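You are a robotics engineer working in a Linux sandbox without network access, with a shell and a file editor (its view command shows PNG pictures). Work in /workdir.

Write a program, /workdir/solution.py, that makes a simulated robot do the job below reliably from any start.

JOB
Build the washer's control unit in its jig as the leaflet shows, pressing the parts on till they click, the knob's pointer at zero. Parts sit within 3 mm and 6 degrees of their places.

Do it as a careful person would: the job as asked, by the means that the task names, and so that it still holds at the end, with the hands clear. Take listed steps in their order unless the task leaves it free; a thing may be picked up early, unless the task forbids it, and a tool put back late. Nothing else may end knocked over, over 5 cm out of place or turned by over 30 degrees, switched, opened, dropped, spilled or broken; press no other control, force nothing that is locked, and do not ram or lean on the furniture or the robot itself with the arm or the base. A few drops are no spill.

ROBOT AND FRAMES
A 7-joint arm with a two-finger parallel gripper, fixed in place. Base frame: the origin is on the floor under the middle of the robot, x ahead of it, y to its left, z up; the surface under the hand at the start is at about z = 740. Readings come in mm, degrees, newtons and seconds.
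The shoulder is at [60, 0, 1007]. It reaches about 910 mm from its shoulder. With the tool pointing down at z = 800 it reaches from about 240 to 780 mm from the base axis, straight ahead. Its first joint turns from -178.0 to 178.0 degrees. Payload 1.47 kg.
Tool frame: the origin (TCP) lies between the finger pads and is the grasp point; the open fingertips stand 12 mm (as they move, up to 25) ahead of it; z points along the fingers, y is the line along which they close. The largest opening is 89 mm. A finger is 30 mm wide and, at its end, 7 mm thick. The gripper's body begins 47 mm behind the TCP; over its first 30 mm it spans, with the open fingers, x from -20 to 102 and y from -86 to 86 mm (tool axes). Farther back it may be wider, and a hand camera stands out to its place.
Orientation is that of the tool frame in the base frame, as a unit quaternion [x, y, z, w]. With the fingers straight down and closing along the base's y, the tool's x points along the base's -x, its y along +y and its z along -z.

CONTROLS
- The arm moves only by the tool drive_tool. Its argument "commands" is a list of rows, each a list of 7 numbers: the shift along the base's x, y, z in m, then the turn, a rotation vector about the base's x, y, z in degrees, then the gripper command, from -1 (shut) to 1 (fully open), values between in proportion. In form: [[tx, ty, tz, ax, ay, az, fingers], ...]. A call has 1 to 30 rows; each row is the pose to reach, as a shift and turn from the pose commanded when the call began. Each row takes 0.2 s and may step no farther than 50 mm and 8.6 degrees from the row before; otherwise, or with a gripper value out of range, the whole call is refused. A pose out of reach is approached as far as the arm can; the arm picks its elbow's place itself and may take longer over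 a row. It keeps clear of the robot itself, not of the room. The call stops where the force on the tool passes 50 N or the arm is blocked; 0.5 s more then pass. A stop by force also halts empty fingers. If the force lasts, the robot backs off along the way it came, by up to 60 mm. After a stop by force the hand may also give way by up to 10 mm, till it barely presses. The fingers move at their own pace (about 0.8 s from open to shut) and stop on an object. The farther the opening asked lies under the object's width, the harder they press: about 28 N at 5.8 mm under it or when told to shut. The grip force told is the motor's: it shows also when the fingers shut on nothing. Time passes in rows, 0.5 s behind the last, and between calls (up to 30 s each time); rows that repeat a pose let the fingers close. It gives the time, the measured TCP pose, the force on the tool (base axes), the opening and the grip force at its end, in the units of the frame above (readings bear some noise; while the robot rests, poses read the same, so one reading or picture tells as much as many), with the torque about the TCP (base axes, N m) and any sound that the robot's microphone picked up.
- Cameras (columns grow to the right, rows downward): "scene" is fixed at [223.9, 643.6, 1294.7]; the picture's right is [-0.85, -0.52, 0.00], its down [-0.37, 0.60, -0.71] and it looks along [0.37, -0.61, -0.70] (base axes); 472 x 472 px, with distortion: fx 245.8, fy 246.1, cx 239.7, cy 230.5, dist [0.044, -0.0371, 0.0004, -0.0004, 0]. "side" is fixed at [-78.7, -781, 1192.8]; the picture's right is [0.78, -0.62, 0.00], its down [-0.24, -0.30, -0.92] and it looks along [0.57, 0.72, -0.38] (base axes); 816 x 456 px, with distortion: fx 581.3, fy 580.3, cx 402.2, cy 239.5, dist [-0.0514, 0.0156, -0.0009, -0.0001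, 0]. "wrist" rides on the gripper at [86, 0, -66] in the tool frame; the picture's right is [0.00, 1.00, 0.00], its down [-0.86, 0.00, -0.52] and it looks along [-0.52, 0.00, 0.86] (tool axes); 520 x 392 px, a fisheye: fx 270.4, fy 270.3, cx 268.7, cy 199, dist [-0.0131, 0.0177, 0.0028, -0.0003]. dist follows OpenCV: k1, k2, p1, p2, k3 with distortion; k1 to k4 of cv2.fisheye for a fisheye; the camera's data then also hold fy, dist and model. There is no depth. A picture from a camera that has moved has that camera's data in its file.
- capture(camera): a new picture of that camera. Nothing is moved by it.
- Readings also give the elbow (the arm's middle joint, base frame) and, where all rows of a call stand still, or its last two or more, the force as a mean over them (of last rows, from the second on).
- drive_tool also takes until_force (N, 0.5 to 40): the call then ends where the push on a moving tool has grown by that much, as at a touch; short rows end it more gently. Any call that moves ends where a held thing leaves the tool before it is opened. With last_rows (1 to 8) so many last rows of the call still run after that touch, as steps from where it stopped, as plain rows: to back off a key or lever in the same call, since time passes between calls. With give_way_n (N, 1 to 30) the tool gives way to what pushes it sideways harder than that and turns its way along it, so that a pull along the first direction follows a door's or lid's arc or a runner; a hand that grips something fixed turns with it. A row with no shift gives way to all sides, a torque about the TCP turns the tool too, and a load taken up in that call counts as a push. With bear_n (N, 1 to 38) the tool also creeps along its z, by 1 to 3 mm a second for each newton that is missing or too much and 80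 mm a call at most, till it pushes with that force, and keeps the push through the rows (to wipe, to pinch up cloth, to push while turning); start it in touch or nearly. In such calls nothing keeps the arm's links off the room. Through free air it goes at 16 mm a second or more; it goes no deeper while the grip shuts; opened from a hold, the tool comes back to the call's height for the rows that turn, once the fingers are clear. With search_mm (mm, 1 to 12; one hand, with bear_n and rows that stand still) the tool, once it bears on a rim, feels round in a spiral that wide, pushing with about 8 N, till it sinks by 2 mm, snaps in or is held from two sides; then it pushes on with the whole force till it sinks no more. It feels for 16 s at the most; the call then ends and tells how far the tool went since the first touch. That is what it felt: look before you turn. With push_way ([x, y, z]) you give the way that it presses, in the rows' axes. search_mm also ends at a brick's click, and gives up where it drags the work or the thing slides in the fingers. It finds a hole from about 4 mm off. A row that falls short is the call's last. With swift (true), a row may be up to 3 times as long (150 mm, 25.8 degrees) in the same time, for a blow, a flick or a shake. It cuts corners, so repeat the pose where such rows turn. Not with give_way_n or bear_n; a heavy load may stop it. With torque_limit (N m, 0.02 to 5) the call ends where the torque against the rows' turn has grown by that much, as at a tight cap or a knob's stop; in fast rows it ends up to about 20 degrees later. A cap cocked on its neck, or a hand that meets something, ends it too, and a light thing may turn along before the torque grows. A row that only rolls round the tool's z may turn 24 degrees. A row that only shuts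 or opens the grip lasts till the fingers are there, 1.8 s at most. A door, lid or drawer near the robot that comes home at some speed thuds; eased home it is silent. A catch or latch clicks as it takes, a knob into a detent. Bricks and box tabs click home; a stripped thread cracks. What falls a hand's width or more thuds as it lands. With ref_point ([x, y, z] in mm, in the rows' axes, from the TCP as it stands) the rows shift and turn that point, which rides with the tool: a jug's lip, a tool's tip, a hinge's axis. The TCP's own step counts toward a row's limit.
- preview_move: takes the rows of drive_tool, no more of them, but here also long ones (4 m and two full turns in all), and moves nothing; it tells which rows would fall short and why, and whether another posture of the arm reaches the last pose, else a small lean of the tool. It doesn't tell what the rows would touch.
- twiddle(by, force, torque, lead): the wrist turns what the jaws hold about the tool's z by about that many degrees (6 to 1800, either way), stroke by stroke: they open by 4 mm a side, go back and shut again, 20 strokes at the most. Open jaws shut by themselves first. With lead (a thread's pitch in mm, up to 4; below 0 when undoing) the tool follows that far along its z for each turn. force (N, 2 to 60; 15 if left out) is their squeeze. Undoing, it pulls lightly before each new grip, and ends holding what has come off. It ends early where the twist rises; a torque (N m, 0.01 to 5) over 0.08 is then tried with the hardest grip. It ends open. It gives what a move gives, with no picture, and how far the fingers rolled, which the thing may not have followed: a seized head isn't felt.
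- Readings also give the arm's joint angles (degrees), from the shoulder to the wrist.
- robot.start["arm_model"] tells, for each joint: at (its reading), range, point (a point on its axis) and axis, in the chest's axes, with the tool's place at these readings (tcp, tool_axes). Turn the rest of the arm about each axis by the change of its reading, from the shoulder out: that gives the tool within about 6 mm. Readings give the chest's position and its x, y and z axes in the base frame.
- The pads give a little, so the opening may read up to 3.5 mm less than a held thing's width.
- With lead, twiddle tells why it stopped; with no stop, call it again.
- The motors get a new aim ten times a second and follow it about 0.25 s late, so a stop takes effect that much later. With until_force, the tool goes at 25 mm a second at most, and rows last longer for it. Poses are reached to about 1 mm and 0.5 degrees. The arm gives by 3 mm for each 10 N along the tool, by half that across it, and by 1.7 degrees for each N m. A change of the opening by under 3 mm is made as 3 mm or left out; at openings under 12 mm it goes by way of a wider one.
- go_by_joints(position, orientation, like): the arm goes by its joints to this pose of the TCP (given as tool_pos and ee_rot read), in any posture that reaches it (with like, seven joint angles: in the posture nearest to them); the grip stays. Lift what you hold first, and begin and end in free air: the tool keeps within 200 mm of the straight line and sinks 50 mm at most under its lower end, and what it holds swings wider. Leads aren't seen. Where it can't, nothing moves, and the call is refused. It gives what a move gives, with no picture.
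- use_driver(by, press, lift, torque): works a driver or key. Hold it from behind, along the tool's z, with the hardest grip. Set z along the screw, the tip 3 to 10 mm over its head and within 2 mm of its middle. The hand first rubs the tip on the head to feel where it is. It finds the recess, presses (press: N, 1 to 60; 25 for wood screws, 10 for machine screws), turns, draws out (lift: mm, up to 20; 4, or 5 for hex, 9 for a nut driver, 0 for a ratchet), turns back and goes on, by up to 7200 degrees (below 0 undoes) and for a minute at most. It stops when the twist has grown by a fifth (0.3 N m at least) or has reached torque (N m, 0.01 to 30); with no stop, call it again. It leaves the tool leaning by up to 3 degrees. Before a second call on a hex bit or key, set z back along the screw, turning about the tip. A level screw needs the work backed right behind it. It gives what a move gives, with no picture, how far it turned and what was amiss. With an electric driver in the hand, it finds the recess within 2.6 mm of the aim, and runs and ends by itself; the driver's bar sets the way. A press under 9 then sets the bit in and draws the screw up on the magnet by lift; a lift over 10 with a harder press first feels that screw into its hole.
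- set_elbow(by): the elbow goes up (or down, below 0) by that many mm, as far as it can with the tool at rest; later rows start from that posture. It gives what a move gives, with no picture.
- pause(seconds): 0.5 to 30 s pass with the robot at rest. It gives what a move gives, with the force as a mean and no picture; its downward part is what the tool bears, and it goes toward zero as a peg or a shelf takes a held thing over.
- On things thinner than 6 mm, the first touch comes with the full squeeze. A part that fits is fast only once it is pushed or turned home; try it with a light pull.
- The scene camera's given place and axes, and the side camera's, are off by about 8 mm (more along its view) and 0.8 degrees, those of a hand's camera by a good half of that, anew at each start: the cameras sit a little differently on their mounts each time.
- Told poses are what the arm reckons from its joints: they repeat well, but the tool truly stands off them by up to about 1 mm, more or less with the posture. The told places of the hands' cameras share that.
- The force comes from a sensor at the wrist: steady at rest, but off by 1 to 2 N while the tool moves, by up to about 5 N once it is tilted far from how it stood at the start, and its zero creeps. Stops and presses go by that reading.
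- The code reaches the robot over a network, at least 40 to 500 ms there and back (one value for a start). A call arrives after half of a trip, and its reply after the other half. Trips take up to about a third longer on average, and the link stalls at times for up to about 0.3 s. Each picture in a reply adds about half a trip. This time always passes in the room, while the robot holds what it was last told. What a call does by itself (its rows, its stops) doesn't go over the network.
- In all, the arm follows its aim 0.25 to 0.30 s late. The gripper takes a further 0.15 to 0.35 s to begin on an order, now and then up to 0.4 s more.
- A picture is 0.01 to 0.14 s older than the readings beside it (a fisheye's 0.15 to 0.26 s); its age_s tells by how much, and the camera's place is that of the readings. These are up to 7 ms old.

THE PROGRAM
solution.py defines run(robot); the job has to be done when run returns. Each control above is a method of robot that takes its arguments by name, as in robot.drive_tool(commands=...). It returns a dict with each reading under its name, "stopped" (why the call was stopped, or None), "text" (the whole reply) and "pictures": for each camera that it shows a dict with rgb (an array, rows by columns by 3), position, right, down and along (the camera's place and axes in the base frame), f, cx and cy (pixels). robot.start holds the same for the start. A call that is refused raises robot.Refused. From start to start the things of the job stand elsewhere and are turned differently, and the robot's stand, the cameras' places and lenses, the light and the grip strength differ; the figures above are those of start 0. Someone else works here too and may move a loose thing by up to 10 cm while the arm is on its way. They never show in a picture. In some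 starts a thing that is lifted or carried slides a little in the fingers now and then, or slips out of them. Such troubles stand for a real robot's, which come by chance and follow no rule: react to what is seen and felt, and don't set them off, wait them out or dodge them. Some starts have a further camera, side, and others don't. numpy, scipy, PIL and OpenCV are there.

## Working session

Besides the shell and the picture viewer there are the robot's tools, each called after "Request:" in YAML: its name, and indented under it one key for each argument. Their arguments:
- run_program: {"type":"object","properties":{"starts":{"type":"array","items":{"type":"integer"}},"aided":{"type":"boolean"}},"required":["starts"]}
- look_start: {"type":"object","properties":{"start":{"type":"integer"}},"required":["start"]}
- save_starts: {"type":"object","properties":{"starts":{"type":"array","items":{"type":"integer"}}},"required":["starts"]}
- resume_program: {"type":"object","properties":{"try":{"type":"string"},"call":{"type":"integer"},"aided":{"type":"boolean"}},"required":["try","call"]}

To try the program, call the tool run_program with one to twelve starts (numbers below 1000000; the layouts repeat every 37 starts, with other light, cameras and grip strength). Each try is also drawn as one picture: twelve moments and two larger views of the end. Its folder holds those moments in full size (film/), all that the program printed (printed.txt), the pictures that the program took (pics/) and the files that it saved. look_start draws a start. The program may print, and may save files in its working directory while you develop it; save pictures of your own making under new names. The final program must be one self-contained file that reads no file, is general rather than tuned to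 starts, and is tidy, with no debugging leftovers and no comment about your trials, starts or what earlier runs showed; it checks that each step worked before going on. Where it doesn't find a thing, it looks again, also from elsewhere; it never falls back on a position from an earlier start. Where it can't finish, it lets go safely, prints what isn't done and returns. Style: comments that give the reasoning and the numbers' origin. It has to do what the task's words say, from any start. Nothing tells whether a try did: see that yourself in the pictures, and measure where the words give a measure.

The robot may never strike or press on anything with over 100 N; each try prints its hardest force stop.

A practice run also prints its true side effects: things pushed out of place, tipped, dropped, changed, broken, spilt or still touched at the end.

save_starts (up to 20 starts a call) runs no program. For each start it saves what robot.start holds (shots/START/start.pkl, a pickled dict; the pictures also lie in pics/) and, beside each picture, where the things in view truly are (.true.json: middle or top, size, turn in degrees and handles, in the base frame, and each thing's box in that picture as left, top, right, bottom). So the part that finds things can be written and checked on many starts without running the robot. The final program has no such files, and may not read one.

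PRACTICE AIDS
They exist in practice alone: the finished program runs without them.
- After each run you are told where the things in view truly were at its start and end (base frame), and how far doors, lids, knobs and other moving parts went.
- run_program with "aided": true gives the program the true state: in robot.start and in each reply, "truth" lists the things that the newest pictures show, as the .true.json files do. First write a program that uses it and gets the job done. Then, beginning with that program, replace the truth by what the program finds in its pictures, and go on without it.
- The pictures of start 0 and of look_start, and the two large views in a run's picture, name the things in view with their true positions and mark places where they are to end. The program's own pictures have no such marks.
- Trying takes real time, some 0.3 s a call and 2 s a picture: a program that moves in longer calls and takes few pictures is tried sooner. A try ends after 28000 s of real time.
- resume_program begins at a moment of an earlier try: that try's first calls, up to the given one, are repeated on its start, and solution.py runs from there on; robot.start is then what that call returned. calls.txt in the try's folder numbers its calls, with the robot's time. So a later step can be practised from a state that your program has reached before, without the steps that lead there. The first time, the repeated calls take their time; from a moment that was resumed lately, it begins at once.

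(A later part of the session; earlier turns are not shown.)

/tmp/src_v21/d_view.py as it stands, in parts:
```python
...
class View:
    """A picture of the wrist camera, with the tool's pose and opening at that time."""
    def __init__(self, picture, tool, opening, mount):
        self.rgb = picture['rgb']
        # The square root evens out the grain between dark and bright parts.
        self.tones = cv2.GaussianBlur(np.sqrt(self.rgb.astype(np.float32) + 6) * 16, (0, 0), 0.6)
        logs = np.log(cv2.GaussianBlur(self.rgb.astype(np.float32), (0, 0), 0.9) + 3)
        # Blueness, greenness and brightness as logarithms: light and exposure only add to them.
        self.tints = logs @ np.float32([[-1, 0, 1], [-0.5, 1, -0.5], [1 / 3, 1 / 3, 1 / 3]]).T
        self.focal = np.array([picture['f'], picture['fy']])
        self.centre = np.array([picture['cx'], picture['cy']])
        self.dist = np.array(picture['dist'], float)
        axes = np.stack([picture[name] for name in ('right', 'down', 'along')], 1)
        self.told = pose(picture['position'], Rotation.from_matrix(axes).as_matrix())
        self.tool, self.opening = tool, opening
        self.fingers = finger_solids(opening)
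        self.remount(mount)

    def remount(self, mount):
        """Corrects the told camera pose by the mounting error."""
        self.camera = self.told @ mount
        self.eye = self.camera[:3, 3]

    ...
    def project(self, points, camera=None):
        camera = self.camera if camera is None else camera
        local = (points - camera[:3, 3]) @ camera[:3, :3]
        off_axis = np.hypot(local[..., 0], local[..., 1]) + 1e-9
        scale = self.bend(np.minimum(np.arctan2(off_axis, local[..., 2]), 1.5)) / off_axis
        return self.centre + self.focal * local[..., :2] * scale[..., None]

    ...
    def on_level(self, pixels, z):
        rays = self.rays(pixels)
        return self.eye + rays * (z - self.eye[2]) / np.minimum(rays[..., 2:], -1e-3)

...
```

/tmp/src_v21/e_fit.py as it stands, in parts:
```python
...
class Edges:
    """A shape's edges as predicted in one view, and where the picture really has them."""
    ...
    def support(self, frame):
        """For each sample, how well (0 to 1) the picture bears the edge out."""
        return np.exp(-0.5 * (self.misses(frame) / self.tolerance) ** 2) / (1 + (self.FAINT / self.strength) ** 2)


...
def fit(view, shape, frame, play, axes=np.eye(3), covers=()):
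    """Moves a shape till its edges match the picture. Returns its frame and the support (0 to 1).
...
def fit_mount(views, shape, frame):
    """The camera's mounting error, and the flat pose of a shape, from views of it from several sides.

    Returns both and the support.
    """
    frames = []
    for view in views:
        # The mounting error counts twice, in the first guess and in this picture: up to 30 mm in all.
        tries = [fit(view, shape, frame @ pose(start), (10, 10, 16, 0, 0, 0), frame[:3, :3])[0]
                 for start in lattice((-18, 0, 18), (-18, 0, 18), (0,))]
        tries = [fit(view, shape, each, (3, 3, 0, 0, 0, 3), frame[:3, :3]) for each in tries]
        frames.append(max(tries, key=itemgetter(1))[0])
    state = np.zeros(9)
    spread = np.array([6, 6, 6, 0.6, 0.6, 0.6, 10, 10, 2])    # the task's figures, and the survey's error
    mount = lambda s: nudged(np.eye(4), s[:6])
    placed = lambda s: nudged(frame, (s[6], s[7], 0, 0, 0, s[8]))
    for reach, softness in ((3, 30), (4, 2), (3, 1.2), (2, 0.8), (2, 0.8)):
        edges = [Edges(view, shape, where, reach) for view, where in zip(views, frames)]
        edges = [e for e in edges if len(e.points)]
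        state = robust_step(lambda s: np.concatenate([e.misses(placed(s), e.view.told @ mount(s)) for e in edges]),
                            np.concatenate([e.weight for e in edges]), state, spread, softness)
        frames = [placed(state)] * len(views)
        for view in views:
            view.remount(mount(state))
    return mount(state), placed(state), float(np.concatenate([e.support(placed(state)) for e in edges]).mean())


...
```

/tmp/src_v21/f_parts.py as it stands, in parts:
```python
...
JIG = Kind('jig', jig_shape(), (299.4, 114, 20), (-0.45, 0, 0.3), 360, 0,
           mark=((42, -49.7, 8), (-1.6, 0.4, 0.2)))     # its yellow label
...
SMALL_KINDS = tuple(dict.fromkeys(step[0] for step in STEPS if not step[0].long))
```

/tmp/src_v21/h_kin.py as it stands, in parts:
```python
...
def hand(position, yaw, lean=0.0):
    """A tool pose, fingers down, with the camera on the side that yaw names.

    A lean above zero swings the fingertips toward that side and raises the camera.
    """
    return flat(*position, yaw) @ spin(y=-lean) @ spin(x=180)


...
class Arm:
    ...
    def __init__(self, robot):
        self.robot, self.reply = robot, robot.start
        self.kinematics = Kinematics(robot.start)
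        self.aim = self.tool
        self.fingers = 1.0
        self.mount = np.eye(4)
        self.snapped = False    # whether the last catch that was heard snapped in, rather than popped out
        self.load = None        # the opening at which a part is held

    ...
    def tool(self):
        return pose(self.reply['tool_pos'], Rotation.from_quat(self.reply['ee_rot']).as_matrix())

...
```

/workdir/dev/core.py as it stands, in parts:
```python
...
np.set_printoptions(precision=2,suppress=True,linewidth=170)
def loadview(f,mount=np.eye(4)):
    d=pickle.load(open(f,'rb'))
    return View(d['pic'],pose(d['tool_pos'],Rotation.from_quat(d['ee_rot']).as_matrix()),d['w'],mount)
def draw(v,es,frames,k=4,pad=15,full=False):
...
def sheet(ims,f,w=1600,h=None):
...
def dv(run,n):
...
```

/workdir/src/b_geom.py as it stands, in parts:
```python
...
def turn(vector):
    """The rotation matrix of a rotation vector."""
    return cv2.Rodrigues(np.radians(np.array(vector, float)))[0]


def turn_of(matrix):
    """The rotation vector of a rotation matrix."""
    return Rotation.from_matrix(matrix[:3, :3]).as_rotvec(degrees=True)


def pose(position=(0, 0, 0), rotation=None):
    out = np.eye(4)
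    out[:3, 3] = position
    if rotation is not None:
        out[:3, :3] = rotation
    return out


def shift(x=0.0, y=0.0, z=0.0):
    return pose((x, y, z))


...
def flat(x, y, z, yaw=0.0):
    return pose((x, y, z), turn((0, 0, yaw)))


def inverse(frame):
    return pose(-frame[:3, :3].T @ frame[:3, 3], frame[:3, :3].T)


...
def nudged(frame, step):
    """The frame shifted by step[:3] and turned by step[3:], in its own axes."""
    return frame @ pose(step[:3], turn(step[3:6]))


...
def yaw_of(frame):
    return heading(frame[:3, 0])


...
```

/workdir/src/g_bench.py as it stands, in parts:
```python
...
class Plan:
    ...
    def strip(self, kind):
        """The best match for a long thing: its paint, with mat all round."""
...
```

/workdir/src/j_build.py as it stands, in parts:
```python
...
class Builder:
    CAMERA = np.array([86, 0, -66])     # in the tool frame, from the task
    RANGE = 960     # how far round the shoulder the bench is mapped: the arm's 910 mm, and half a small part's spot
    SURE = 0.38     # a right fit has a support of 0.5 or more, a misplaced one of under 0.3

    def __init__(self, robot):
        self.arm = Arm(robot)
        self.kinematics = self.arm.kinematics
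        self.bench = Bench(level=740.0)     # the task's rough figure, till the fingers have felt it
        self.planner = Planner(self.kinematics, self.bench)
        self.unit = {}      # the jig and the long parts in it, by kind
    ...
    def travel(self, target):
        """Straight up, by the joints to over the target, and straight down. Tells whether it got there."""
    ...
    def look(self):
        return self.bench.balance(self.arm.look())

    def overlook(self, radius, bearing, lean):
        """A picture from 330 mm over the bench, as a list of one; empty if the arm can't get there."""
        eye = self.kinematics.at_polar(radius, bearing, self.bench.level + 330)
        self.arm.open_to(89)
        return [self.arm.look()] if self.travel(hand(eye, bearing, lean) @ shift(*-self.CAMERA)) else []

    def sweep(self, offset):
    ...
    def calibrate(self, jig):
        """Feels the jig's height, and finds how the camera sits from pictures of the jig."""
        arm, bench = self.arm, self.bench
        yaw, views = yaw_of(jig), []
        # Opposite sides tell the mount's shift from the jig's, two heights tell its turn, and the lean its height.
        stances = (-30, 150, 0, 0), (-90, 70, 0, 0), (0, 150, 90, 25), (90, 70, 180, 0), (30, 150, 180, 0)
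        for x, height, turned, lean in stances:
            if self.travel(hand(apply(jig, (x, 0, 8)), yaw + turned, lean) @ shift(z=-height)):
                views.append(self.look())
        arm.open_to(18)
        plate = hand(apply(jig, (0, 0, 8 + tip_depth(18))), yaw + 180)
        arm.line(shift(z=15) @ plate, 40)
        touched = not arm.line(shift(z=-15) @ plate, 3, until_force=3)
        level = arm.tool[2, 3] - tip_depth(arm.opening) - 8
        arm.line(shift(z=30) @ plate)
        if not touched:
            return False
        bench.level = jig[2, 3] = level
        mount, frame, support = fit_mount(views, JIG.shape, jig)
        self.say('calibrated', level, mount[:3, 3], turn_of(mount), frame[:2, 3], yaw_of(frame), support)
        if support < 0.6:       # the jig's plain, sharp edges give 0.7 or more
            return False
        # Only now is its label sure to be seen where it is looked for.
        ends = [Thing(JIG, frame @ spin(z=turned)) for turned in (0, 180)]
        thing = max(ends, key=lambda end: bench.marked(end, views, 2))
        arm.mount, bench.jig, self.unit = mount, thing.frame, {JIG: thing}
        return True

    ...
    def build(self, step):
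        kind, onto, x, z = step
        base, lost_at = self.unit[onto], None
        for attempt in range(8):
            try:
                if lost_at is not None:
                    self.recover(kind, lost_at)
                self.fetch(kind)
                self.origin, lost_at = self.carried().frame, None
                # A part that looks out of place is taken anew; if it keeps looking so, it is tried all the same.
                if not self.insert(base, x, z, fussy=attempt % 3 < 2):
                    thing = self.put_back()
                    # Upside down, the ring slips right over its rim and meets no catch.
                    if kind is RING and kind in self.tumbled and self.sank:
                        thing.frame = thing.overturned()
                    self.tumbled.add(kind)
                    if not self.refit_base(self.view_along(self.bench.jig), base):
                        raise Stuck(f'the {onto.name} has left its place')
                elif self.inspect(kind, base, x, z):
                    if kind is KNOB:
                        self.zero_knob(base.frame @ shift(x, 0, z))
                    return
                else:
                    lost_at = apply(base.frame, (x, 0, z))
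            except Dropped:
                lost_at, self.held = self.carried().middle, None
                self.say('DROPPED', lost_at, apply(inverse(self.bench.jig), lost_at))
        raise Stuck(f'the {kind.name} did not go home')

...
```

```bash
cd /workdir; head -5 runs/025_start88/log.txt | cut -c1-200; cat > /tmp/m88.py <<'E'
exec(open('/workdir/dev/core.py').read())
run=sys.argv[1]
import re
L=[l for l in open(f'/workdir/runs/{run}/log.txt') if 'calibrated' in l][0]; last=int(re.search(r' v(\d+)',L).group(1))
ref=dv(run,last+3)
vs=[dv(run,n) for n in range(11,last+1)]
for v in vs: v.remount(ref.d['mount']); print(v.tool[:3,3].round(0), round(yaw_of(v.tool)), v.tool[2,0].round(2), end=' | ')
print()
for v in vs:
    f,s=fit(v,JIG.shape,ref.bench.jig,(3,3,0,0,0,1),ref.bench.jig[:3,:3]); e=Edges(v,JIG.shape,ref.bench.jig,2)
    print((inverse(ref.bench.jig)@f)[:3,3],round(s,2),e.support(ref.bench.jig).mean().round(2),len(e.points))
E
python3 /tmp/m88.py 025_start88; grep -n "go_by\|drive" runs/025_start88/calls.txt | sed -n 22,40p | cut -c1-110
```

```text
  72.6 c55 v15 calibrated 739.90 [-2.49  3.55  2.1 ] [ 0.09 -0.07  0.07] [505.11  91.98] -89.86 0.81
  72.6 c55 v15 stock 18 (<fascia [615.4 461.5] 110 b=0.72> <circuit board [483.2 408.7] -85 b=0.90> <housing [352.2 424. ] -90 b=0.71> <grey cap [ 523.1 -271.1] 0 b=0.60> <display module [ 453.9 -257.
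  99.8 c62 v17 ===== housing 0
 105.3 c65 v18 refitted <housing [352.5 423.4] -90 b=0.64> 0.64
 105.3 c65 v18 seen housing <housing [352.5 423.4] -90 b=0.64> (<seat yaw -90 lean 0/0> None)
[509. 121. 898.] -90 -0.0 | [509. 181. 818.] -90 0.0 | [446.  91. 884.] 0 0.43 | [510.   1. 818.] 90 0.0 | [510.  61. 898.] 90 0.0 | 
[ 0.03 -0.04  0.  ] 0.69 0.82 710
[0.22 0.07 0.  ] 0.75 0.8 593
[ 0.06 -0.13  0.  ] 0.71 0.81 1119
[-0.14  0.08  0.  ] 0.74 0.82 561
[-0.77 -0.09  0.  ] 0.64 0.78 684
32:32 38.4 s go_by_joints
33:33 39.6 s drive_tool
35:35 46.5 s go_by_joints
36:36 47.7 s drive_tool
38:38 49.2 s go_by_joints
39:39 50.6 s drive_tool
41:41 52.4 s drive_tool
42:42 55.0 s go_by_joints
43:43 56.2 s drive_tool
45:45 57.8 s drive_tool
46:46 61.2 s go_by_joints
47:47 62.6 s drive_tool
49:49 64.5 s drive_tool
50:50 65.6 s go_by_joints
51:51 66.9 s drive_tool
53:53 68.9 s drive_tool
54:54 71.2 s drive_tool
55:55 72.6 s drive_tool
56:56 91.4 s drive_tool
```

```bash
cd /workdir; cat > dev/t_bias.py <<'E'
import re,glob,sys,numpy as np
vec=lambda l:np.array(re.search(r'\[(.*?)\]',l).group(1).split(),float)
for run in sorted(sum((glob.glob(f'/workdir/runs/{a}') for a in sys.argv[1:]),[])):
    rows=[];t=None;part='';touch=[];s=0
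    for l in open(run+'/log.txt'):
        if '=====' in l: part=l.split('===== ')[1]
        if any(k in part for k in ('housing','circuit','fascia')): continue
        if 'truth in tool' in l: t=vec(l)
        if ' held ' in l and '!!' not in l and t is not None: rows.append([t[0],t[2],vec(l)[0],vec(l)[0]-t[0],vec(l)[1]-t[1]]); t=None
        if ' unloaded ' in l and 'True' in l: touch.append(vec(l)[:2])
        s+=' search ' in l
    r=np.array(rows); print(run[-12:],'truth x %.1f z %.1f seen x %.1f err x %.1f y %.1f'%tuple(np.median(r,0)),'sd %.1f'%r[:,3].std(),'| final xy',np.median(touch,0).round(1),'searches',s)
E
python3 dev/t_bias.py '024_*' '025_*'
```

```text
/024_start74 truth x 0.3 z -0.4 seen x 0.3 err x 0.2 y -0.3 sd 1.2 | final xy [-0.2  0.1] searches 0
/024_start75 truth x 0.1 z -1.6 seen x 0.0 err x -0.5 y -1.3 sd 1.1 | final xy [ 0.1 -0. ] searches 0
/024_start76 truth x -0.3 z -0.3 seen x -0.2 err x -0.4 y -0.1 sd 1.1 | final xy [-0.2 -0.1] searches 0
/024_start77 truth x -0.1 z 0.1 seen x 0.1 err x 0.6 y -0.4 sd 1.4 | final xy [-0.7  0. ] searches 0
/024_start78 truth x -0.4 z -0.9 seen x -0.6 err x -0.2 y 0.4 sd 0.7 | final xy [-0.1 -0.1] searches 0
/024_start79 truth x 0.3 z -0.6 seen x -0.6 err x -0.7 y -0.0 sd 0.6 | final xy [0.1 0. ] searches 0
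/024_start80 truth x -0.5 z -0.1 seen x -1.2 err x -0.8 y 0.1 sd 0.7 | final xy [0.  0.2] searches 1
/024_start81 truth x -0.3 z -0.5 seen x -0.5 err x -0.3 y 0.1 sd 0.8 | final xy [0.2 0.3] searches 0
/024_start82 truth x -0.2 z -0.4 seen x -1.6 err x -1.0 y 0.3 sd 0.5 | final xy [ 0.5 -0. ] searches 0
/024_start83 truth x -0.5 z -0.1 seen x 0.0 err x 0.3 y -0.6 sd 0.8 | final xy [0.3 0.3] searches 1
/024_start84 truth x -0.3 z -0.3 seen x -0.7 err x -0.5 y -0.0 sd 0.6 | final xy [0. 0.] searches 0
/024_start85 truth x 0.0 z -0.3 seen x -0.2 err x -0.0 y -0.6 sd 0.5 | final xy [0.  0.3] searches 0
/025_start86 truth x 0.5 z 0.2 seen x -0.2 err x -0.4 y -0.2 sd 0.5 | final xy [-0.5  0.3] searches 0
/025_start87 truth x 0.3 z -0.2 seen x 1.1 err x 0.5 y 0.1 sd 1.3 | final xy [-0.5  0. ] searches 0
/025_start88 truth x -0.3 z -0.5 seen x -0.2 err x -1.3 y 0.1 sd 1.7 | final xy [-0.3  0. ] searches 3
/025_start89 truth x -0.6 z -0.6 seen x -1.0 err x -0.2 y 0.5 sd 0.5 | final xy [ 0.1 -0.3] searches 1
/025_start90 truth x 0.0 z -0.7 seen x -0.4 err x -0.4 y 0.8 sd 0.7 | final xy [-0.  -0.4] searches 2
/025_start91 truth x -0.2 z -0.3 seen x -0.1 err x 0.0 y 0.2 sd 0.4 | final xy [ 0.1 -0.3] searches 0
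/025_start92 truth x -0.1 z -0.1 seen x -0.3 err x -0.4 y 0.2 sd 1.0 | final xy [ 0.1 -0.3] searches 0
/025_start93 truth x -0.3 z -0.1 seen x -0.4 err x -0.1 y 0.2 sd 1.0 | final xy [ 0. -0.] searches 2
/025_start94 truth x 0.2 z -0.1 seen x 0.1 err x -0.5 y -0.0 sd 0.4 | final xy [-0.3  0. ] searches 0
/025_start95 truth x 0.4 z -0.4 seen x 0.1 err x -0.1 y -0.0 sd 1.0 | final xy [ 0.  -0.4] searches 1
/025_start96 truth x 0.1 z -0.4 seen x -0.8 err x -0.8 y -0.1 sd 0.8 | final xy [ 0.1 -0.1] searches 0
/025_start97 truth x -0.5 z -0.2 seen x -0.6 err x -0.4 y 0.2 sd 0.5 | final xy [0.1 0.2] searches 0
```

```bash
cd /workdir; cat > /tmp/b88.py <<'E'
import re,sys,numpy as np,pickle
exec(open('/workdir/dev/core.py').read())
vec=lambda l:np.array(re.search(r'\[(.*?)\]',l).group(1).split(),float)
run=sys.argv[1]; t=None; out=[]
for l in open(f'/workdir/runs/{run}/log.txt'):
    if '=====' in l: part=l.split('===== ')[1].strip()
    if 'truth in tool' in l: t=vec(l)
    if ' held ' in l and '!!' not in l and t is not None:
        n=int(re.search(r' v(\d+)',l).group(1)); d=pickle.load(open(f'/workdir/runs/{run}/v{n:03d}.pkl','rb'))
        out.append(f"{part[:4]} yaw{yaw_of(d['tool']):4.0f} t {t[0]:4.1f} {t[2]:4.1f} s {vec(l)[0]:4.1f}"); t=None
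for k in range(0,len(out),3): print(' | '.join(out[k:k+3]))
E
python3 /tmp/b88.py 025_start88; python3 /tmp/b88.py 024_start77
```

```text
hous yaw  90 t -1.9  0.1 s -1.4 | hous yaw  90 t -1.7 -0.1 s -0.5 | circ yaw -85 t  1.5 -0.2 s  0.3
circ yaw -90 t  1.2 -0.3 s  0.4 | capa yaw -90 t -1.0 -0.8 s -3.2 | capa yaw -90 t -0.7 -0.7 s -3.7
capa yaw -90 t -0.3 -0.1 s -2.7 | capa yaw -90 t  0.8 -3.5 s -0.5 | capa yaw -90 t -1.0 -0.7 s -3.1
capa yaw -90 t -1.4 -0.6 s -3.3 | capa yaw -90 t -1.3 -0.5 s -3.7 | sele yaw -90 t -1.2 -0.8 s -3.6
sele yaw -90 t -0.6  0.2 s -2.5 | disp yaw  90 t -1.0  0.1 s -0.1 | buzz yaw  90 t -0.2 -0.5 s  0.7
rela yaw  90 t  0.9 -0.5 s  2.1 | rela yaw  90 t  0.9 -0.5 s  2.3 | rela yaw  90 t  0.1 -0.5 s  1.9
fasc yaw -71 t  1.4  0.1 s  0.3 | fasc yaw-172 t -0.3 -0.6 s -0.3 | fasc yaw  90 t -0.2 -0.3 s  1.1
dial yaw -90 t  1.3  0.5 s -0.1 | disp yaw  90 t -2.4 -0.2 s -0.4 | prog yaw   0 t  1.8 -0.5 s  1.2
red  yaw -90 t  1.7 -0.1 s  0.0 | grey yaw  90 t -0.3 -0.3 s  1.2 | grey yaw  90 t  0.1 -0.2 s  1.0
hous yaw -78 t  0.7  0.5 s  0.4 | hous yaw -90 t  1.0  0.2 s  0.9 | circ yaw  89 t -1.7 -0.3 s  0.1
circ yaw-104 t  1.1 -1.7 s  1.3 | circ yaw  90 t  0.6 -2.1 s  2.0 | capa yaw -90 t  0.8 -0.1 s -1.8
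sele yaw -90 t  0.0  0.3 s -1.3 | disp yaw  90 t -1.7  0.2 s -0.4 | buzz yaw  90 t -0.4 -0.5 s  0.5
rela yaw  90 t -0.1  0.4 s  1.8 | rela yaw  90 t -0.6  0.2 s -0.0 | rela yaw  90 t -0.2  0.2 s  1.5
fasc yaw  68 t -1.8  0.5 s -0.2 | fasc yaw-172 t -0.9  0.8 s -0.0 | fasc yaw  90 t -0.6 -0.2 s  0.4
dial yaw -90 t  1.4  0.5 s  0.1 | disp yaw  90 t -1.0  0.1 s  0.4 | prog yaw  -0 t  0.2 -0.1 s  0.1
red  yaw -90 t  1.1 -0.3 s -0.5 | grey yaw  90 t -0.1  0.1 s  1.1 | grey yaw  90 t  0.6 -0.6 s  1.0
```

```bash
cd /workdir; cat > /tmp/v88.py <<'E'
exec(open('/workdir/dev/core.py').read())
run='025_start88'; ims=[]
for n in (29,37,78):
    v=dv(run,n); h=v.held
    f,s=fit(v,h.kind.shape,h.frame,(5,1,0,0,0,0),v.tool[:3,:3])
    ims+= [draw(v,[Edges(v,h.kind.shape,g,2)],[g],k=4,pad=14) for g in (h.frame,f)]
    print(n,(inverse(v.tool)@h.frame)[:3,3], [fit(v,h.kind.shape,shift(z=z)@h.frame,(6,1,0,0,0,0),v.tool[:3,:3])[1].__round__(2) for z in (-3,-2,-1,0,1,2,3)])
    p=dv(run,n-1); T=p.d['truth']; T=T['things'] if isinstance(T,dict) else T
    t=[t for t in T if h.kind.name in t['name']][0]
    th=min([x for x in v.things+[h]],key=lambda x:0) ; 
    g=flat(*t['centre'][:2],p.bench.level,t['yaw']); g2,s2=fit(p,h.kind.shape,g,(4,4,0,0,0,0))
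    print('  hover tool',p.tool[:3,3],round(yaw_of(p.tool)),'truth',t['centre'],'est',g2[:3,3],round(s2,2))
sheet(ims,'/workdir/tmp/a.png',1500,h=250)
E
python3 /tmp/v88.py; grep -E " v(28|36|77) (seen|gripped)" runs/025_start88/log.txt | cut -c1-150
```

```text
29 [-0.29  0.   33.5 ] [0.58, 0.63, 0.69, 0.74, 0.74, 0.72, 0.67]
  hover tool [353.4 249.  889.4] 45 truth [354.0, 247.0, 749.0] est [353.84 249.05 739.9 ] 0.57
37 [ 0.03  0.   33.6 ] [0.61, 0.62, 0.64, 0.68, 0.71, 0.62, 0.63]
  hover tool [483.5 287.7 889.7] 45 truth [484.0, 286.0, 749.0] est [484.02 287.81 739.9 ] 0.61
78 [-0.36  0.   29.1 ] [0.71, 0.8, 0.79, 0.78, 0.76, 0.81, 0.81]
  hover tool [ 532.7 -191.1  890.3] 68 truth [533.0, -192.0, 758.0] est [ 533.44 -189.94  739.9 ] 0.81
 182.8 c113 v28 seen capacitor <capacitor [353.8 249.1] 0 b=0.47> (<seat yaw -135 lean 0/0> None)
 189.1 c116 v28 gripped 15.50 16 28.10 [ 0.29 -0.31  0.24]
 239.8 c146 v36 seen capacitor <capacitor [484.  287.8] 0 b=0.57> (<seat yaw -135 lean 0/0> None)
 246.4 c149 v36 gripped 16.10 16 28.00 [-0.03 -0.16  0.14]
 616.9 c360 v77 seen selector switch <selector switch [ 533.5 -189.9] -22 b=0.73> (<seat yaw -112 lean 0/0> None)
 623.2 c363 v77 gripped 22.00 22 28.20 [0.36 0.01 0.08]
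```

View /workdir/tmp/a.png

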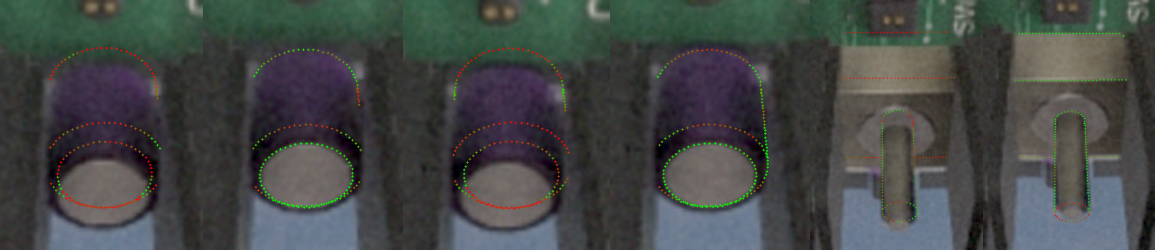

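```bash
cd /workdir; cat > dev/t_hover.py <<'E'
import re,sys,glob
exec(open('/workdir/dev/core.py').read())
vec=lambda l:np.array(re.search(r'\[(.*?)\]',l).group(1).split(),float)
allrows=[]
for run in sorted(sum((glob.glob(f'/workdir/runs/{a}') for a in sys.argv[1:]),[])):
    rows=[]; cur=None
    for l in open(run+'/log.txt'):
        if '=====' in l: part=l.split('===== ')[1].strip()
        if ' seen ' in l and '<seat' in l and not any(k in part for k in ('housing','circuit','fascia')):
            n=int(re.search(r' v(\d+)',l).group(1)); d=pickle.load(open(f'{run}/v{n:03d}.pkl','rb')); est=vec(l)
            T=d['truth']; T=T['things'] if isinstance(T,dict) else T
            t=min(T,key=lambda t:np.linalg.norm(np.array(t['centre'][:2])-est)); e=est-t['centre'][:2]
            cur=[part[:4],yaw_of(d['tool']),e,e@d['tool'][:2,0]] if np.linalg.norm(e)<5 else None
        if ' held ' in l and '!!' not in l and cur: rows.append(cur+[vec(l)[0]]); cur=None
    allrows+=rows
    if len(sys.argv)==2 and '*' not in sys.argv[1]:
        print(' | '.join(f'{p} {y:.0f} {e.round(1)} s {s:.1f}' for p,y,e,ex,s in rows))
    A=np.array([[1,np.cos(np.radians(r[1])),np.sin(np.radians(r[1]))] for r in rows]); s=np.array([r[4] for r in rows])
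    c=np.linalg.lstsq(A,s,rcond=None)[0]; print(run[-8:],'est-truth',np.mean([r[2] for r in rows],0).round(1),'seen = c + w.x:',c.round(1),'res %.1f'%(s-A@c).std(),'sd %.1f'%s.std())
for k in sorted({r[0] for r in allrows}): s=np.array([r[4] for r in allrows if r[0]==k]); print(k,'%.1f±%.1f'%(s.mean(),s.std()),end='; ')
E
python3 dev/t_hover.py 025_start88 | head -1; python3 dev/t_hover.py '024_*' '025_*'
```

```text
capa 45 [-0.2  2.1] s -3.2 | capa 45 [0.  1.8] s -3.7 | capa 45 [0.1 1.7] s -2.7 | capa 45 [-0.5  1.2] s -3.1 | capa 45 [0.3 1.4] s -3.3 | capa 45 [0.3 2. ] s -3.7 | sele 68 [0.5 2.1] s -3.6 | sele 64 [0.3 1.9] s -2.5 | disp -3 [1.2 1.7] s -0.1 | buzz -15 [-0.1  1.9] s 0.7 | rela -90 [-0.5  1.7] s 2.1 | rela -94 [0.3 1.7] s 2.3 | rela -159 [0.7 1.6] s 1.9 | dial -109 [0.3 2.1] s -0.1 | disp 49 [0.5 2.4] s -0.4 | prog -115 [0.1 1.9] s 1.2 | red  -90 [0.3 1.8] s 0.0 | grey 0 [0.2 1.4] s 1.2 | grey -15 [0.4 1.3] s 1.0
_start74 est-truth [-0.5  1. ] seen = c + w.x: [-0.2  0.5 -0.2] res 0.8 sd 0.8
_start75 est-truth [-1.8 -0.4] seen = c + w.x: [0.4 0.3 0.7] res 0.5 sd 0.7
_start76 est-truth [-0.2  0.8] seen = c + w.x: [-0.2 -0.3 -0.2] res 0.4 sd 0.4
_start77 est-truth [0.1 1.1] seen = c + w.x: [-0.3 -0.1 -1.3] res 0.7 sd 1.0
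_start78 est-truth [-0.   0.4] seen = c + w.x: [-0.6 -0.1 -0.1] res 0.4 sd 0.4
_start79 est-truth [-0.3 -0.6] seen = c + w.x: [-0.5  0.2  0.4] res 0.4 sd 0.5
_start80 est-truth [ 0.7 -0.4] seen = c + w.x: [-0.9 -0.7  0.5] res 0.7 sd 0.8
_start81 est-truth [ 1.  -0.6] seen = c + w.x: [-0.3 -0.7  0.6] res 0.7 sd 1.0
_start82 est-truth [ 0.4 -0.7] seen = c + w.x: [-1.2  0.1  1.1] res 0.7 sd 1.1
_start83 est-truth [ 0.2 -1.1] seen = c + w.x: [0.4 0.3 1.6] res 0.8 sd 1.2
_start84 est-truth [0.4 0.3] seen = c + w.x: [-0.3 -0.4  0.1] res 0.5 sd 0.5
_start85 est-truth [-0.4 -0. ] seen = c + w.x: [-0.1  0.   0.3] res 0.5 sd 0.6
_start86 est-truth [-0.3 -0.2] seen = c + w.x: [-0.5  0.6 -0.2] res 0.5 sd 0.7
_start87 est-truth [-0.6  0.8] seen = c + w.x: [ 0.2  0.9 -1.7] res 1.2 sd 1.6
_start88 est-truth [0.2 1.8] seen = c + w.x: [-0.8  0.3 -2.7] res 1.1 sd 2.2
_start89 est-truth [ 0.4 -0.2] seen = c + w.x: [-0.4 -0.2  0.7] res 0.6 sd 0.7
_start90 est-truth [ 0.  -0.4] seen = c + w.x: [-0.4 -0.2  0.1] res 0.6 sd 0.6
_start91 est-truth [0.2 0.2] seen = c + w.x: [-0.3 -0.1 -0.5] res 0.4 sd 0.5
_start92 est-truth [ 0.1 -0.6] seen = c + w.x: [-0.6  0.   0.4] res 1.1 sd 1.2
_start93 est-truth [ 0.4 -0.1] seen = c + w.x: [-0.1 -0.3 -0.5] res 0.9 sd 1.0
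_start94 est-truth [-0.5 -0.5] seen = c + w.x: [-0.5  0.5  0.3] res 0.4 sd 0.5
_start95 est-truth [ 0.  -0.2] seen = c + w.x: [ 0.7 -0.7 -0.6] res 0.7 sd 0.8
_start96 est-truth [-0.7 -0.5] seen = c + w.x: [-0.4  0.1  0.7] res 0.6 sd 0.8
_start97 est-truth [ 0.1 -0.6] seen = c + w.x: [-0.5  0.3  0.4] res 0.6 sd 0.7
buzz -0.7±0.9; capa -1.4±1.1; dial -0.6±1.1; disp -0.5±0.8; gree -0.5±0.0; grey -0.2±1.0; prog -0.2±0.8; red  0.2±0.7; rela -0.1±1.1; sele -0.5±1.1; 
```

```bash
cd /workdir; cat > dev/t_hover2.py <<'E'
import re,sys,glob
exec(open('/workdir/dev/core.py').read())
vec=lambda l:np.array(re.search(r'\[(.*?)\]',l).group(1).split(),float)
A=[];S=[];Tt=[]
for run in sorted(sum((glob.glob(f'/workdir/runs/{a}') for a in sys.argv[1:]),[])):
    rows=[]; cur=None; rel=[]; tt=None
    for l in open(run+'/log.txt'):
        if '=====' in l: part=l.split('===== ')[1].strip()
        if 'truth in tool' in l: tt=vec(l)
        if ' seen ' in l and '<seat' in l and not any(k in part for k in ('housing','circuit','fascia')):
            n=int(re.search(r' v(\d+)',l).group(1)); d=pickle.load(open(f'{run}/v{n:03d}.pkl','rb')); est=vec(l); tt=None
            T=d['truth']; T=T['things'] if isinstance(T,dict) else T
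            t=min(T,key=lambda t:np.linalg.norm(np.array(t['centre'][:2])-est)); e=est-t['centre'][:2]
            cur=[e,d['tool'][:2,0]] if np.linalg.norm(e)<5 else None
            rel.append((inverse(d['tool'])@View(d['pic'],d['tool'],d['w'],np.eye(4)).told)[:3,3])
        if ' held ' in l and '!!' not in l and cur and tt is not None:
            n=int(re.search(r' v(\d+)',l).group(1)); d=pickle.load(open(f'{run}/v{n:03d}.pkl','rb'))
            rows.append(cur+[d['tool'][:2,0],vec(l)[0],tt[0]]); cur=None
    delta=np.mean([r[0] for r in rows],0)
    if run[-2:] in ('88','87','83'): print(run[-8:],'told camera in tool',np.mean(rel,0),np.std(rel,0))
    for e,g,s,seen,t in rows: A.append([1,delta@g,delta@s]); S.append(seen); Tt.append(t)
A=np.array(A)
for name,y in (('seen',S),('truth',Tt)):
    c=np.linalg.lstsq(A,y,rcond=None)[0]; print(name,c,'res',(y-A@c).std(),'sd',np.std(y),len(y))
E
python3 dev/t_hover2.py '024_*' '025_*'
```

```text
_start83 told camera in tool [ 86.72   0.22 -65.92] [0.47 0.42 0.2 ]
_start87 told camera in tool [ 86.32  -0.2  -66.05] [0.33 0.36 0.13]
_start88 told camera in tool [ 86.57  -0.18 -65.89] [0.57 0.25 0.13]
seen [-0.33 -0.72  0.69] res 0.7333401996997162 sd 1.0614949696747127 324
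truth [-0.09 -0.75 -0.25] res 0.5642458198297912 sd 0.7366322863190805 324
```

```bash
cd /workdir; cat > /tmp/c1.py <<'E'
import re,sys,glob
exec(open('/workdir/dev/core.py').read())
for run in ('025_start88','025_start87','024_start83','024_start75','024_start77','024_start82','025_start91'):
    P=[];R=[];Y=[]
    for f in sorted(glob.glob(f'/workdir/runs/{run}/v*.pkl')):
        d=pickle.load(open(f,'rb')); p=d['pic']; t=d['tool']
        P.append(np.array(p['position'])-t[:3,3]); R.append(t[:3,:3]); Y.append(np.stack([p[n] for n in ('right','down','along')],1))
    A=np.vstack([np.hstack([r,np.eye(3)]) for r in R]); c=np.linalg.lstsq(A,np.concatenate(P),rcond=None)[0]
    res=(np.concatenate(P)-A@c).reshape(-1,3)
    rel=np.array([turn_of(r.T@Rotation.from_matrix(y).as_matrix()@turn((0,0,-90))) for r,y in zip(R,Y)])
    print(run,'mount',c[:3],'world',c[3:],'res',res.std(0),'rot sd',rel.std(0))
E
python3 /tmp/c1.py
```

```text
025_start88 mount [ 86.45  -0.   -66.26] world [ 0.32  0.52 -0.29] res [0.18 0.15 0.17] rot sd [0.1  0.18 0.06]
025_start87 mount [ 86.42  -0.01 -66.14] world [-0.24  0.45 -0.11] res [0.18 0.19 0.17] rot sd [0.07 0.11 0.04]
024_start83 mount [ 86.45   0.03 -66.28] world [-0.26 -0.55 -0.32] res [0.15 0.18 0.17] rot sd [0.07 0.06 0.05]
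024_start75 mount [ 86.42  -0.01 -66.17] world [-0.29 -0.34 -0.14] res [0.17 0.18 0.17] rot sd [0.05 0.04 0.04]
024_start77 mount [ 86.46  -0.01 -66.35] world [-0.2   0.46 -0.34] res [0.18 0.17 0.17] rot sd [0.08 0.06 0.05]
024_start82 mount [ 86.46   0.04 -66.24] world [-0.06 -0.7  -0.32] res [0.19 0.19 0.18] rot sd [0.08 0.06 0.05]
025_start91 mount [ 86.42   0.02 -66.18] world [ 0.51 -0.04 -0.18] res [0.18 0.18 0.17] rot sd [0.05 0.05 0.05]
```

```bash
cd /workdir; cat > dev/t_final.py <<'E'
import re,sys,glob,numpy as np
np.set_printoptions(precision=2,suppress=True)
vec=lambda l:np.array(re.search(r'\[(.*?)\]',l).group(1).split(),float)
rows=[]
for run in sorted(sum((glob.glob(f'/workdir/runs/{a}') for a in sys.argv[1:]),[])):
    h=None
    for l in open(run+'/log.txt'):
        if '=====' in l: part=l.split('===== ')[1].strip()
        if any(k in locals().get('part','housing') for k in ('housing','circuit','fascia')): continue
        if ' held ' in l and '!!' not in l: h=vec(l); s=0
        if 'SLID?' in l: h=None
        if ' touch ' in l: t=vec(l)
        if ' search ' in l: s=1
        if ' unloaded ' in l and 'True' in l and h is not None: rows.append((part[:4],h,vec(l),t,s))
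H=np.array([r[1] for r in rows]);F=np.array([r[2] for r in rows]);T=np.array([r[3] for r in rows]);S=np.array([r[4] for r in rows])
for ax in (0,1):
    A=np.c_[np.ones(len(H)),H[:,ax]]; c=np.linalg.lstsq(A,F[:,ax],rcond=None)[0]
    print('axis',ax,'final = ',c,'res %.2f sd %.2f held sd %.2f'%((F[:,ax]-A@c).std(),F[:,ax].std(),H[:,ax].std()),len(H))
for k in sorted({r[0] for r in rows}):
    m=np.array([r[0]==k for r in rows]); c=[np.linalg.lstsq(np.c_[np.ones(m.sum()),H[m,ax]],F[m,ax],rcond=None)[0] for ax in (0,1)]
    print(k,m.sum(),c[0],c[1],'held',H[m].mean(0)[:2],'searches',S[m].sum(),'high touch',(T[m,2]>3.3).sum())
E
python3 dev/t_final.py '022_*' '024_*' '025_*'
```

```text
Traceback (most recent call last):
  File "/workdir/dev/t_final.py", line 17, in <module>
    A=np.c_[np.ones(len(H)),H[:,ax]]; c=np.linalg.lstsq(A,F[:,ax],rcond=None)[0]
                            ~^^^^^^
IndexError: too many indices for array: array is 1-dimensional, but 2 were indexed
```

```bash
cd /workdir; sed -i "s/locals().get('part','housing')/part/; s/    h=None$/    h=None; part='housing'/" dev/t_final.py; python3 dev/t_final.py '022_*' '024_*' '025_*'
```

```text
axis 0 final =  [-0.15 -0.16] res 0.51 sd 0.53 held sd 0.93 522
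axis 1 final =  [-0.01 -0.67] res 0.86 sd 0.93 held sd 0.52 522
buzz 35 [-0.23 -0.15] [-0.   -0.49] held [-0.68  0.22] searches 2 high touch 16
capa 34 [-0.45 -0.15] [ 0.59 -1.23] held [-0.99  0.05] searches 0 high touch 11
dial 35 [-0.24 -0.05] [ 0.18 -0.76] held [-0.49 -0.04] searches 0 high touch 0
disp 70 [0.04 0.02] [-0.32 -0.82] held [-0.45  0.19] searches 3 high touch 14
gree 34 [-0.22 -0.33] [ 0.03 -0.28] held [-0.26  0.17] searches 0 high touch 11
grey 104 [-0.19 -0.27] [-0.04 -0.5 ] held [-0.24  0.2 ] searches 0 high touch 43
prog 35 [-0.17 -0.13] [-0.19 -0.42] held [-0.27  0.1 ] searches 1 high touch 26
red  35 [-0.29 -0.03] [ 0.37 -0.27] held [ 0.17 -0.04] searches 0 high touch 7
rela 105 [ 0.01 -0.25] [-0.17 -0.76] held [-0.06  0.01] searches 9 high touch 32
sele 35 [-0.17 -0.15] [ 0.05 -1.21] held [-0.37 -0.01] searches 2 high touch 11
```

```bash
cd /workdir; cat > dev/t_rigid.py <<'E'
"""Told camera pose against one that rides rigidly on the told tool."""
import re,sys,glob
exec(open('/workdir/dev/core.py').read())
vec=lambda l:np.array(re.search(r'\[(.*?)\]',l).group(1).split(),float)
out=[]
for run in sorted(sum((glob.glob(f'/workdir/runs/{a}') for a in sys.argv[1:]),[])):
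    run=run.split('/')[-1]; L=open(f'/workdir/runs/{run}/log.txt').read().splitlines()
    last=int(re.search(r' v(\d+)',[l for l in L if 'calibrated' in l][0]).group(1)); ref=dv(run,last+3)
    v0=dv(run,0); ride=inverse(v0.tool)@v0.told
    def rigid(v,m): v.told=v.tool@ride; v.remount(m); return v
    vs=[rigid(dv(run,n),np.eye(4)) for n in range(last-4,last+1)]
    m,jig,sup=fit_mount(vs,JIG.shape,ref.bench.jig)
    rows=[];cur=None;part='housing'
    for l in L:
        if '=====' in l: part=l.split('===== ')[1].strip()
        if any(k in part for k in ('housing','circuit','fascia')): continue
        if ' seen ' in l and '<seat' in l:
            v=dv(run,int(re.search(r' v(\d+)',l).group(1))); est=vec(l); kind=[k for k in SMALL_KINDS if part.startswith(k.name)][0]
            T=v.d['truth']; T=T['things'] if isinstance(T,dict) else T
            t=min(T,key=lambda t:np.linalg.norm(np.array(t['centre'][:2])-est))
            p=np.r_[est,v.bench.level+kind.size[2]*.7]; px=v.project(p); e2=rigid(v,m).on_level(px,p[2])[:2]
            cur=(est-t['centre'][:2],e2-t['centre'][:2],(e2-est)@v.tool[:2,0]) if np.linalg.norm(est-t['centre'][:2])<5 else None
        if ' held ' in l and '!!' not in l and cur:
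            v=dv(run,int(re.search(r' v(\d+)',l).group(1))); s=vec(l); p=v.held.middle+v.tool[:3,:3]@s; px=v.project(p); q=rigid(v,m).on_level(px,p[2])
            s2=s+(q-p)@v.tool[:3,:3]-(cur[2],0,0); rows.append([*cur[0],*cur[1],*s[:2],*s2[:2]]); cur=None
    r=np.array(rows); out.append(r); rms=lambda a:np.sqrt((a**2).mean(0))
    print(run[-7:],'sup %.2f'%sup,'est-truth',r[:,:2].mean(0).round(1),'->',r[:,2:4].mean(0).round(1),'in hand rms',rms(r[:,4:6]).round(1),'->',rms(r[:,6:]).round(1),flush=True)
r=np.vstack(out); print(rms(r),r.mean(0))
E
(timeout 560 python3 dev/t_rigid.py '024_*' > /tmp/r1.txt 2>&1 &  timeout 560 python3 dev/t_rigid.py '025_*' > /tmp/r2.txt 2>&1; wait); cat /tmp/r1.txt /tmp/r2.txt
```

```text
start74 sup 0.82 est-truth [-0.5  1. ] -> [0.  0.4] in hand rms [0.8 0.4] -> [0.5 0.8]
start75 sup 0.74 est-truth [-1.8 -0.4] -> [-1.5 -0. ] in hand rms [0.7 0.5] -> [0.6 0.3]
start76 sup 0.76 est-truth [-0.2  0.8] -> [-0.1  0.9] in hand rms [0.6 0.4] -> [0.6 0.1]
start77 sup 0.78 est-truth [0.1 1.1] -> [0.  0.6] in hand rms [1.  0.6] -> [0.6 0.4]
start78 sup 0.81 est-truth [-0.   0.4] -> [-0.6  0.4] in hand rms [0.7 0.6] -> [0.6 0.3]
start79 sup 0.79 est-truth [-0.3 -0.6] -> [-0.3 -0.2] in hand rms [0.6 0.3] -> [0.6 0.1]
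start80 sup 0.82 est-truth [ 0.7 -0.4] -> [-0.2  0.2] in hand rms [1.4 0.3] -> [0.6 0.4]
start81 sup 0.75 est-truth [ 1.  -0.6] -> [ 0.2 -0.4] in hand rms [1.1 0.4] -> [0.5 0.2]
start82 sup 0.82 est-truth [ 0.4 -0.7] -> [0.2 0.2] in hand rms [1.7 0.4] -> [0.6 0.2]
start83 sup 0.74 est-truth [ 0.2 -1.1] -> [ 0.1 -0.3] in hand rms [1.3 0.8] -> [0.6 0.4]
start84 sup 0.83 est-truth [0.4 0.3] -> [0.2 0.3] in hand rms [0.7 0.4] -> [0.4 0.5]
start85 sup 0.78 est-truth [-0.4 -0. ] -> [-0.5  0.2] in hand rms [0.6 0.5] -> [0.5 0.2]
[0.82 0.82 0.7  0.56 1.   0.48 0.57 0.38] [-0.05 -0.04 -0.22  0.19 -0.41 -0.07 -0.24 -0.17]
start86 sup 0.80 est-truth [-0.3 -0.2] -> [-0.1 -0.6] in hand rms [0.7 0.2] -> [0.8 0.1]
start87 sup 0.78 est-truth [-0.6  0.8] -> [-0.   0.2] in hand rms [1.7 0.4] -> [0.9 0.3]
start88 sup 0.82 est-truth [0.2 1.8] -> [-0.3  0.4] in hand rms [2.3 0.4] -> [0.4 0.2]
start89 sup 0.83 est-truth [ 0.4 -0.2] -> [0.1 0.6] in hand rms [1.1 0.7] -> [0.8 0.4]
start90 sup 0.83 est-truth [ 0.  -0.4] -> [-0.4 -0.4] in hand rms [0.8 0.9] -> [0.8 0.9]
start91 sup 0.84 est-truth [0.2 0.2] -> [-0.4  0.1] in hand rms [0.5 0.6] -> [0.4 0.4]
start92 sup 0.81 est-truth [ 0.1 -0.6] -> [-0.  -0.1] in hand rms [1.3 0.4] -> [1.4 0.2]
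start93 sup 0.82 est-truth [ 0.4 -0.1] -> [-0.  -0.4] in hand rms [1.  0.6] -> [0.8 0.4]
start94 sup 0.80 est-truth [-0.5 -0.5] -> [-0.1 -0.1] in hand rms [0.6 0.5] -> [0.7 0.1]
start95 sup 0.74 est-truth [ 0.  -0.2] -> [-0.5 -0.1] in hand rms [0.8 0.4] -> [0.9 0.4]
start96 sup 0.82 est-truth [-0.7 -0.5] -> [-0.2  0. ] in hand rms [1.  0.3] -> [0.6 0.2]
start97 sup 0.74 est-truth [ 0.1 -0.6] -> [0.  0.1] in hand rms [1.  0.2] -> [0.5 0.1]
[0.51 0.82 0.5  0.52 1.24 0.51 0.77 0.36] [-0.03  0.02 -0.18 -0.   -0.37  0.17 -0.3   0.07]
```

```bash
cd /workdir; cp -r src /tmp/src_v22; cat > /tmp/edit2.py <<'E'
def sub(f, a, b):
    p='/workdir/'+f; s=open(p).read()
    assert s.count(a)==1,(f,a,s.count(a))
    open(p,'w').write(s.replace(a,b))
sub('src/d_view.py','''        axes = np.stack([picture[name] for name in ('right', 'down', 'along')], 1)
        self.told = pose(picture['position'], Rotation.from_matrix(axes).as_matrix())
''','')
sub('src/d_view.py','''        """Corrects the told camera pose by the mounting error."""
        self.camera = self.told @ mount
''','''        """Sets the camera's frame in the tool's."""
        self.mount, self.camera = mount, self.tool @ mount
''')
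sub('src/e_fit.py','''    """The camera's mounting error, and the flat pose of a shape, from views of it from several sides.
''','''    """The camera's true frame in the tool's, and the flat pose of a shape, from views of it from several sides.
''')
sub('src/e_fit.py','''    state = np.zeros(9)
    spread = np.array([6, 6, 6, 0.6, 0.6, 0.6, 10, 10, 2])    # the task's figures, and the survey's error
    mount = lambda s: nudged(np.eye(4), s[:6])
    placed = lambda s: nudged(frame, (s[6], s[7], 0, 0, 0, s[8]))
    for reach''','''    told, state = views[0].mount, np.zeros(9)
    spread = np.array([6, 6, 6, 0.6, 0.6, 0.6, 10, 10, 2])    # the task's figures, and the survey's error

    def mount(s):
        return nudged(told, s[:6])

    def placed(s):
        return nudged(frame, (s[6], s[7], 0, 0, 0, s[8]))

    for reach''')
sub('src/e_fit.py','e.view.told @ mount(s)','e.view.tool @ mount(s)')
sub('src/h_kin.py','''        self.mount = np.eye(4)
''','''        # The camera's pose is always reckoned from the tool's, since it is the fingers that have to
        # meet what it sees. The pose told with each picture strays from that by up to 0.3 degrees.
        picture = robot.start['pictures']['wrist']
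        axes = Rotation.from_matrix(np.stack([picture[name] for name in ('right', 'down', 'along')], 1))
        self.mount = inverse(self.tool) @ pose(picture['position'], axes.as_matrix())
''')
sub('src/j_build.py','''    CAMERA = np.array([86, 0, -66])     # in the tool frame, from the task
''','')
sub('src/j_build.py','''        return [self.arm.look()] if self.travel(hand(eye, bearing, lean) @ shift(*-self.CAMERA)) else []
''','''        return [self.arm.look()] if self.travel(hand(eye, bearing, lean) @ pose(-self.arm.mount[:3, 3])) else []
''')
sub('src/j_build.py',"level, mount[:3, 3], turn_of(mount), frame","level, (inverse(arm.mount) @ mount)[:3, 3], turn_of(inverse(arm.mount) @ mount), frame")
sub('dev/core.py',"def loadview(",'''_View=View
class View(_View):
    """Also takes the old logs' mounts, which were errors on the told pose."""
    def __init__(s,pic,tool,w,mount):
        s.told=pose(pic['position'],Rotation.from_matrix(np.stack([pic[n] for n in ('right','down','along')],1)).as_matrix()); s.tool=tool
        _View.__init__(s,pic,tool,w,mount)
    def remount(s,m): _View.remount(s,m if np.linalg.norm(m[:3,3])>60 else inverse(s.tool)@s.told@m)
def loadview(''')
E
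python3 /tmp/edit2.py; python3 dev/tidy.py; python3 - <<'E'
import pickle
d=pickle.load(open('/workdir/shots/0/start.pkl','rb')); print(d['pictures'].keys(), d['pictures']['wrist']['along'], d['pictures']['wrist']['position'])
import glob
print({tuple(sorted(pickle.load(open(f,'rb'))['pictures'])) for f in glob.glob('/workdir/shots/*/start.pkl')})
E
dev/mk.sh dev/debug.py
```

```text
unused run
unused attributes set()
2071 lines
dict_keys(['scene', 'wrist', 'side']) [ 0.5189  0.0021 -0.8548] [ 353.9 -144.6 1078.3]
{('scene', 'side', 'wrist')}
```

```bash
cd /workdir; sed -i 's/for attempt in range(8):/for attempt in range(10):/' src/j_build.py; dev/mk.sh dev/debug.py
```

```text
(no output)
```

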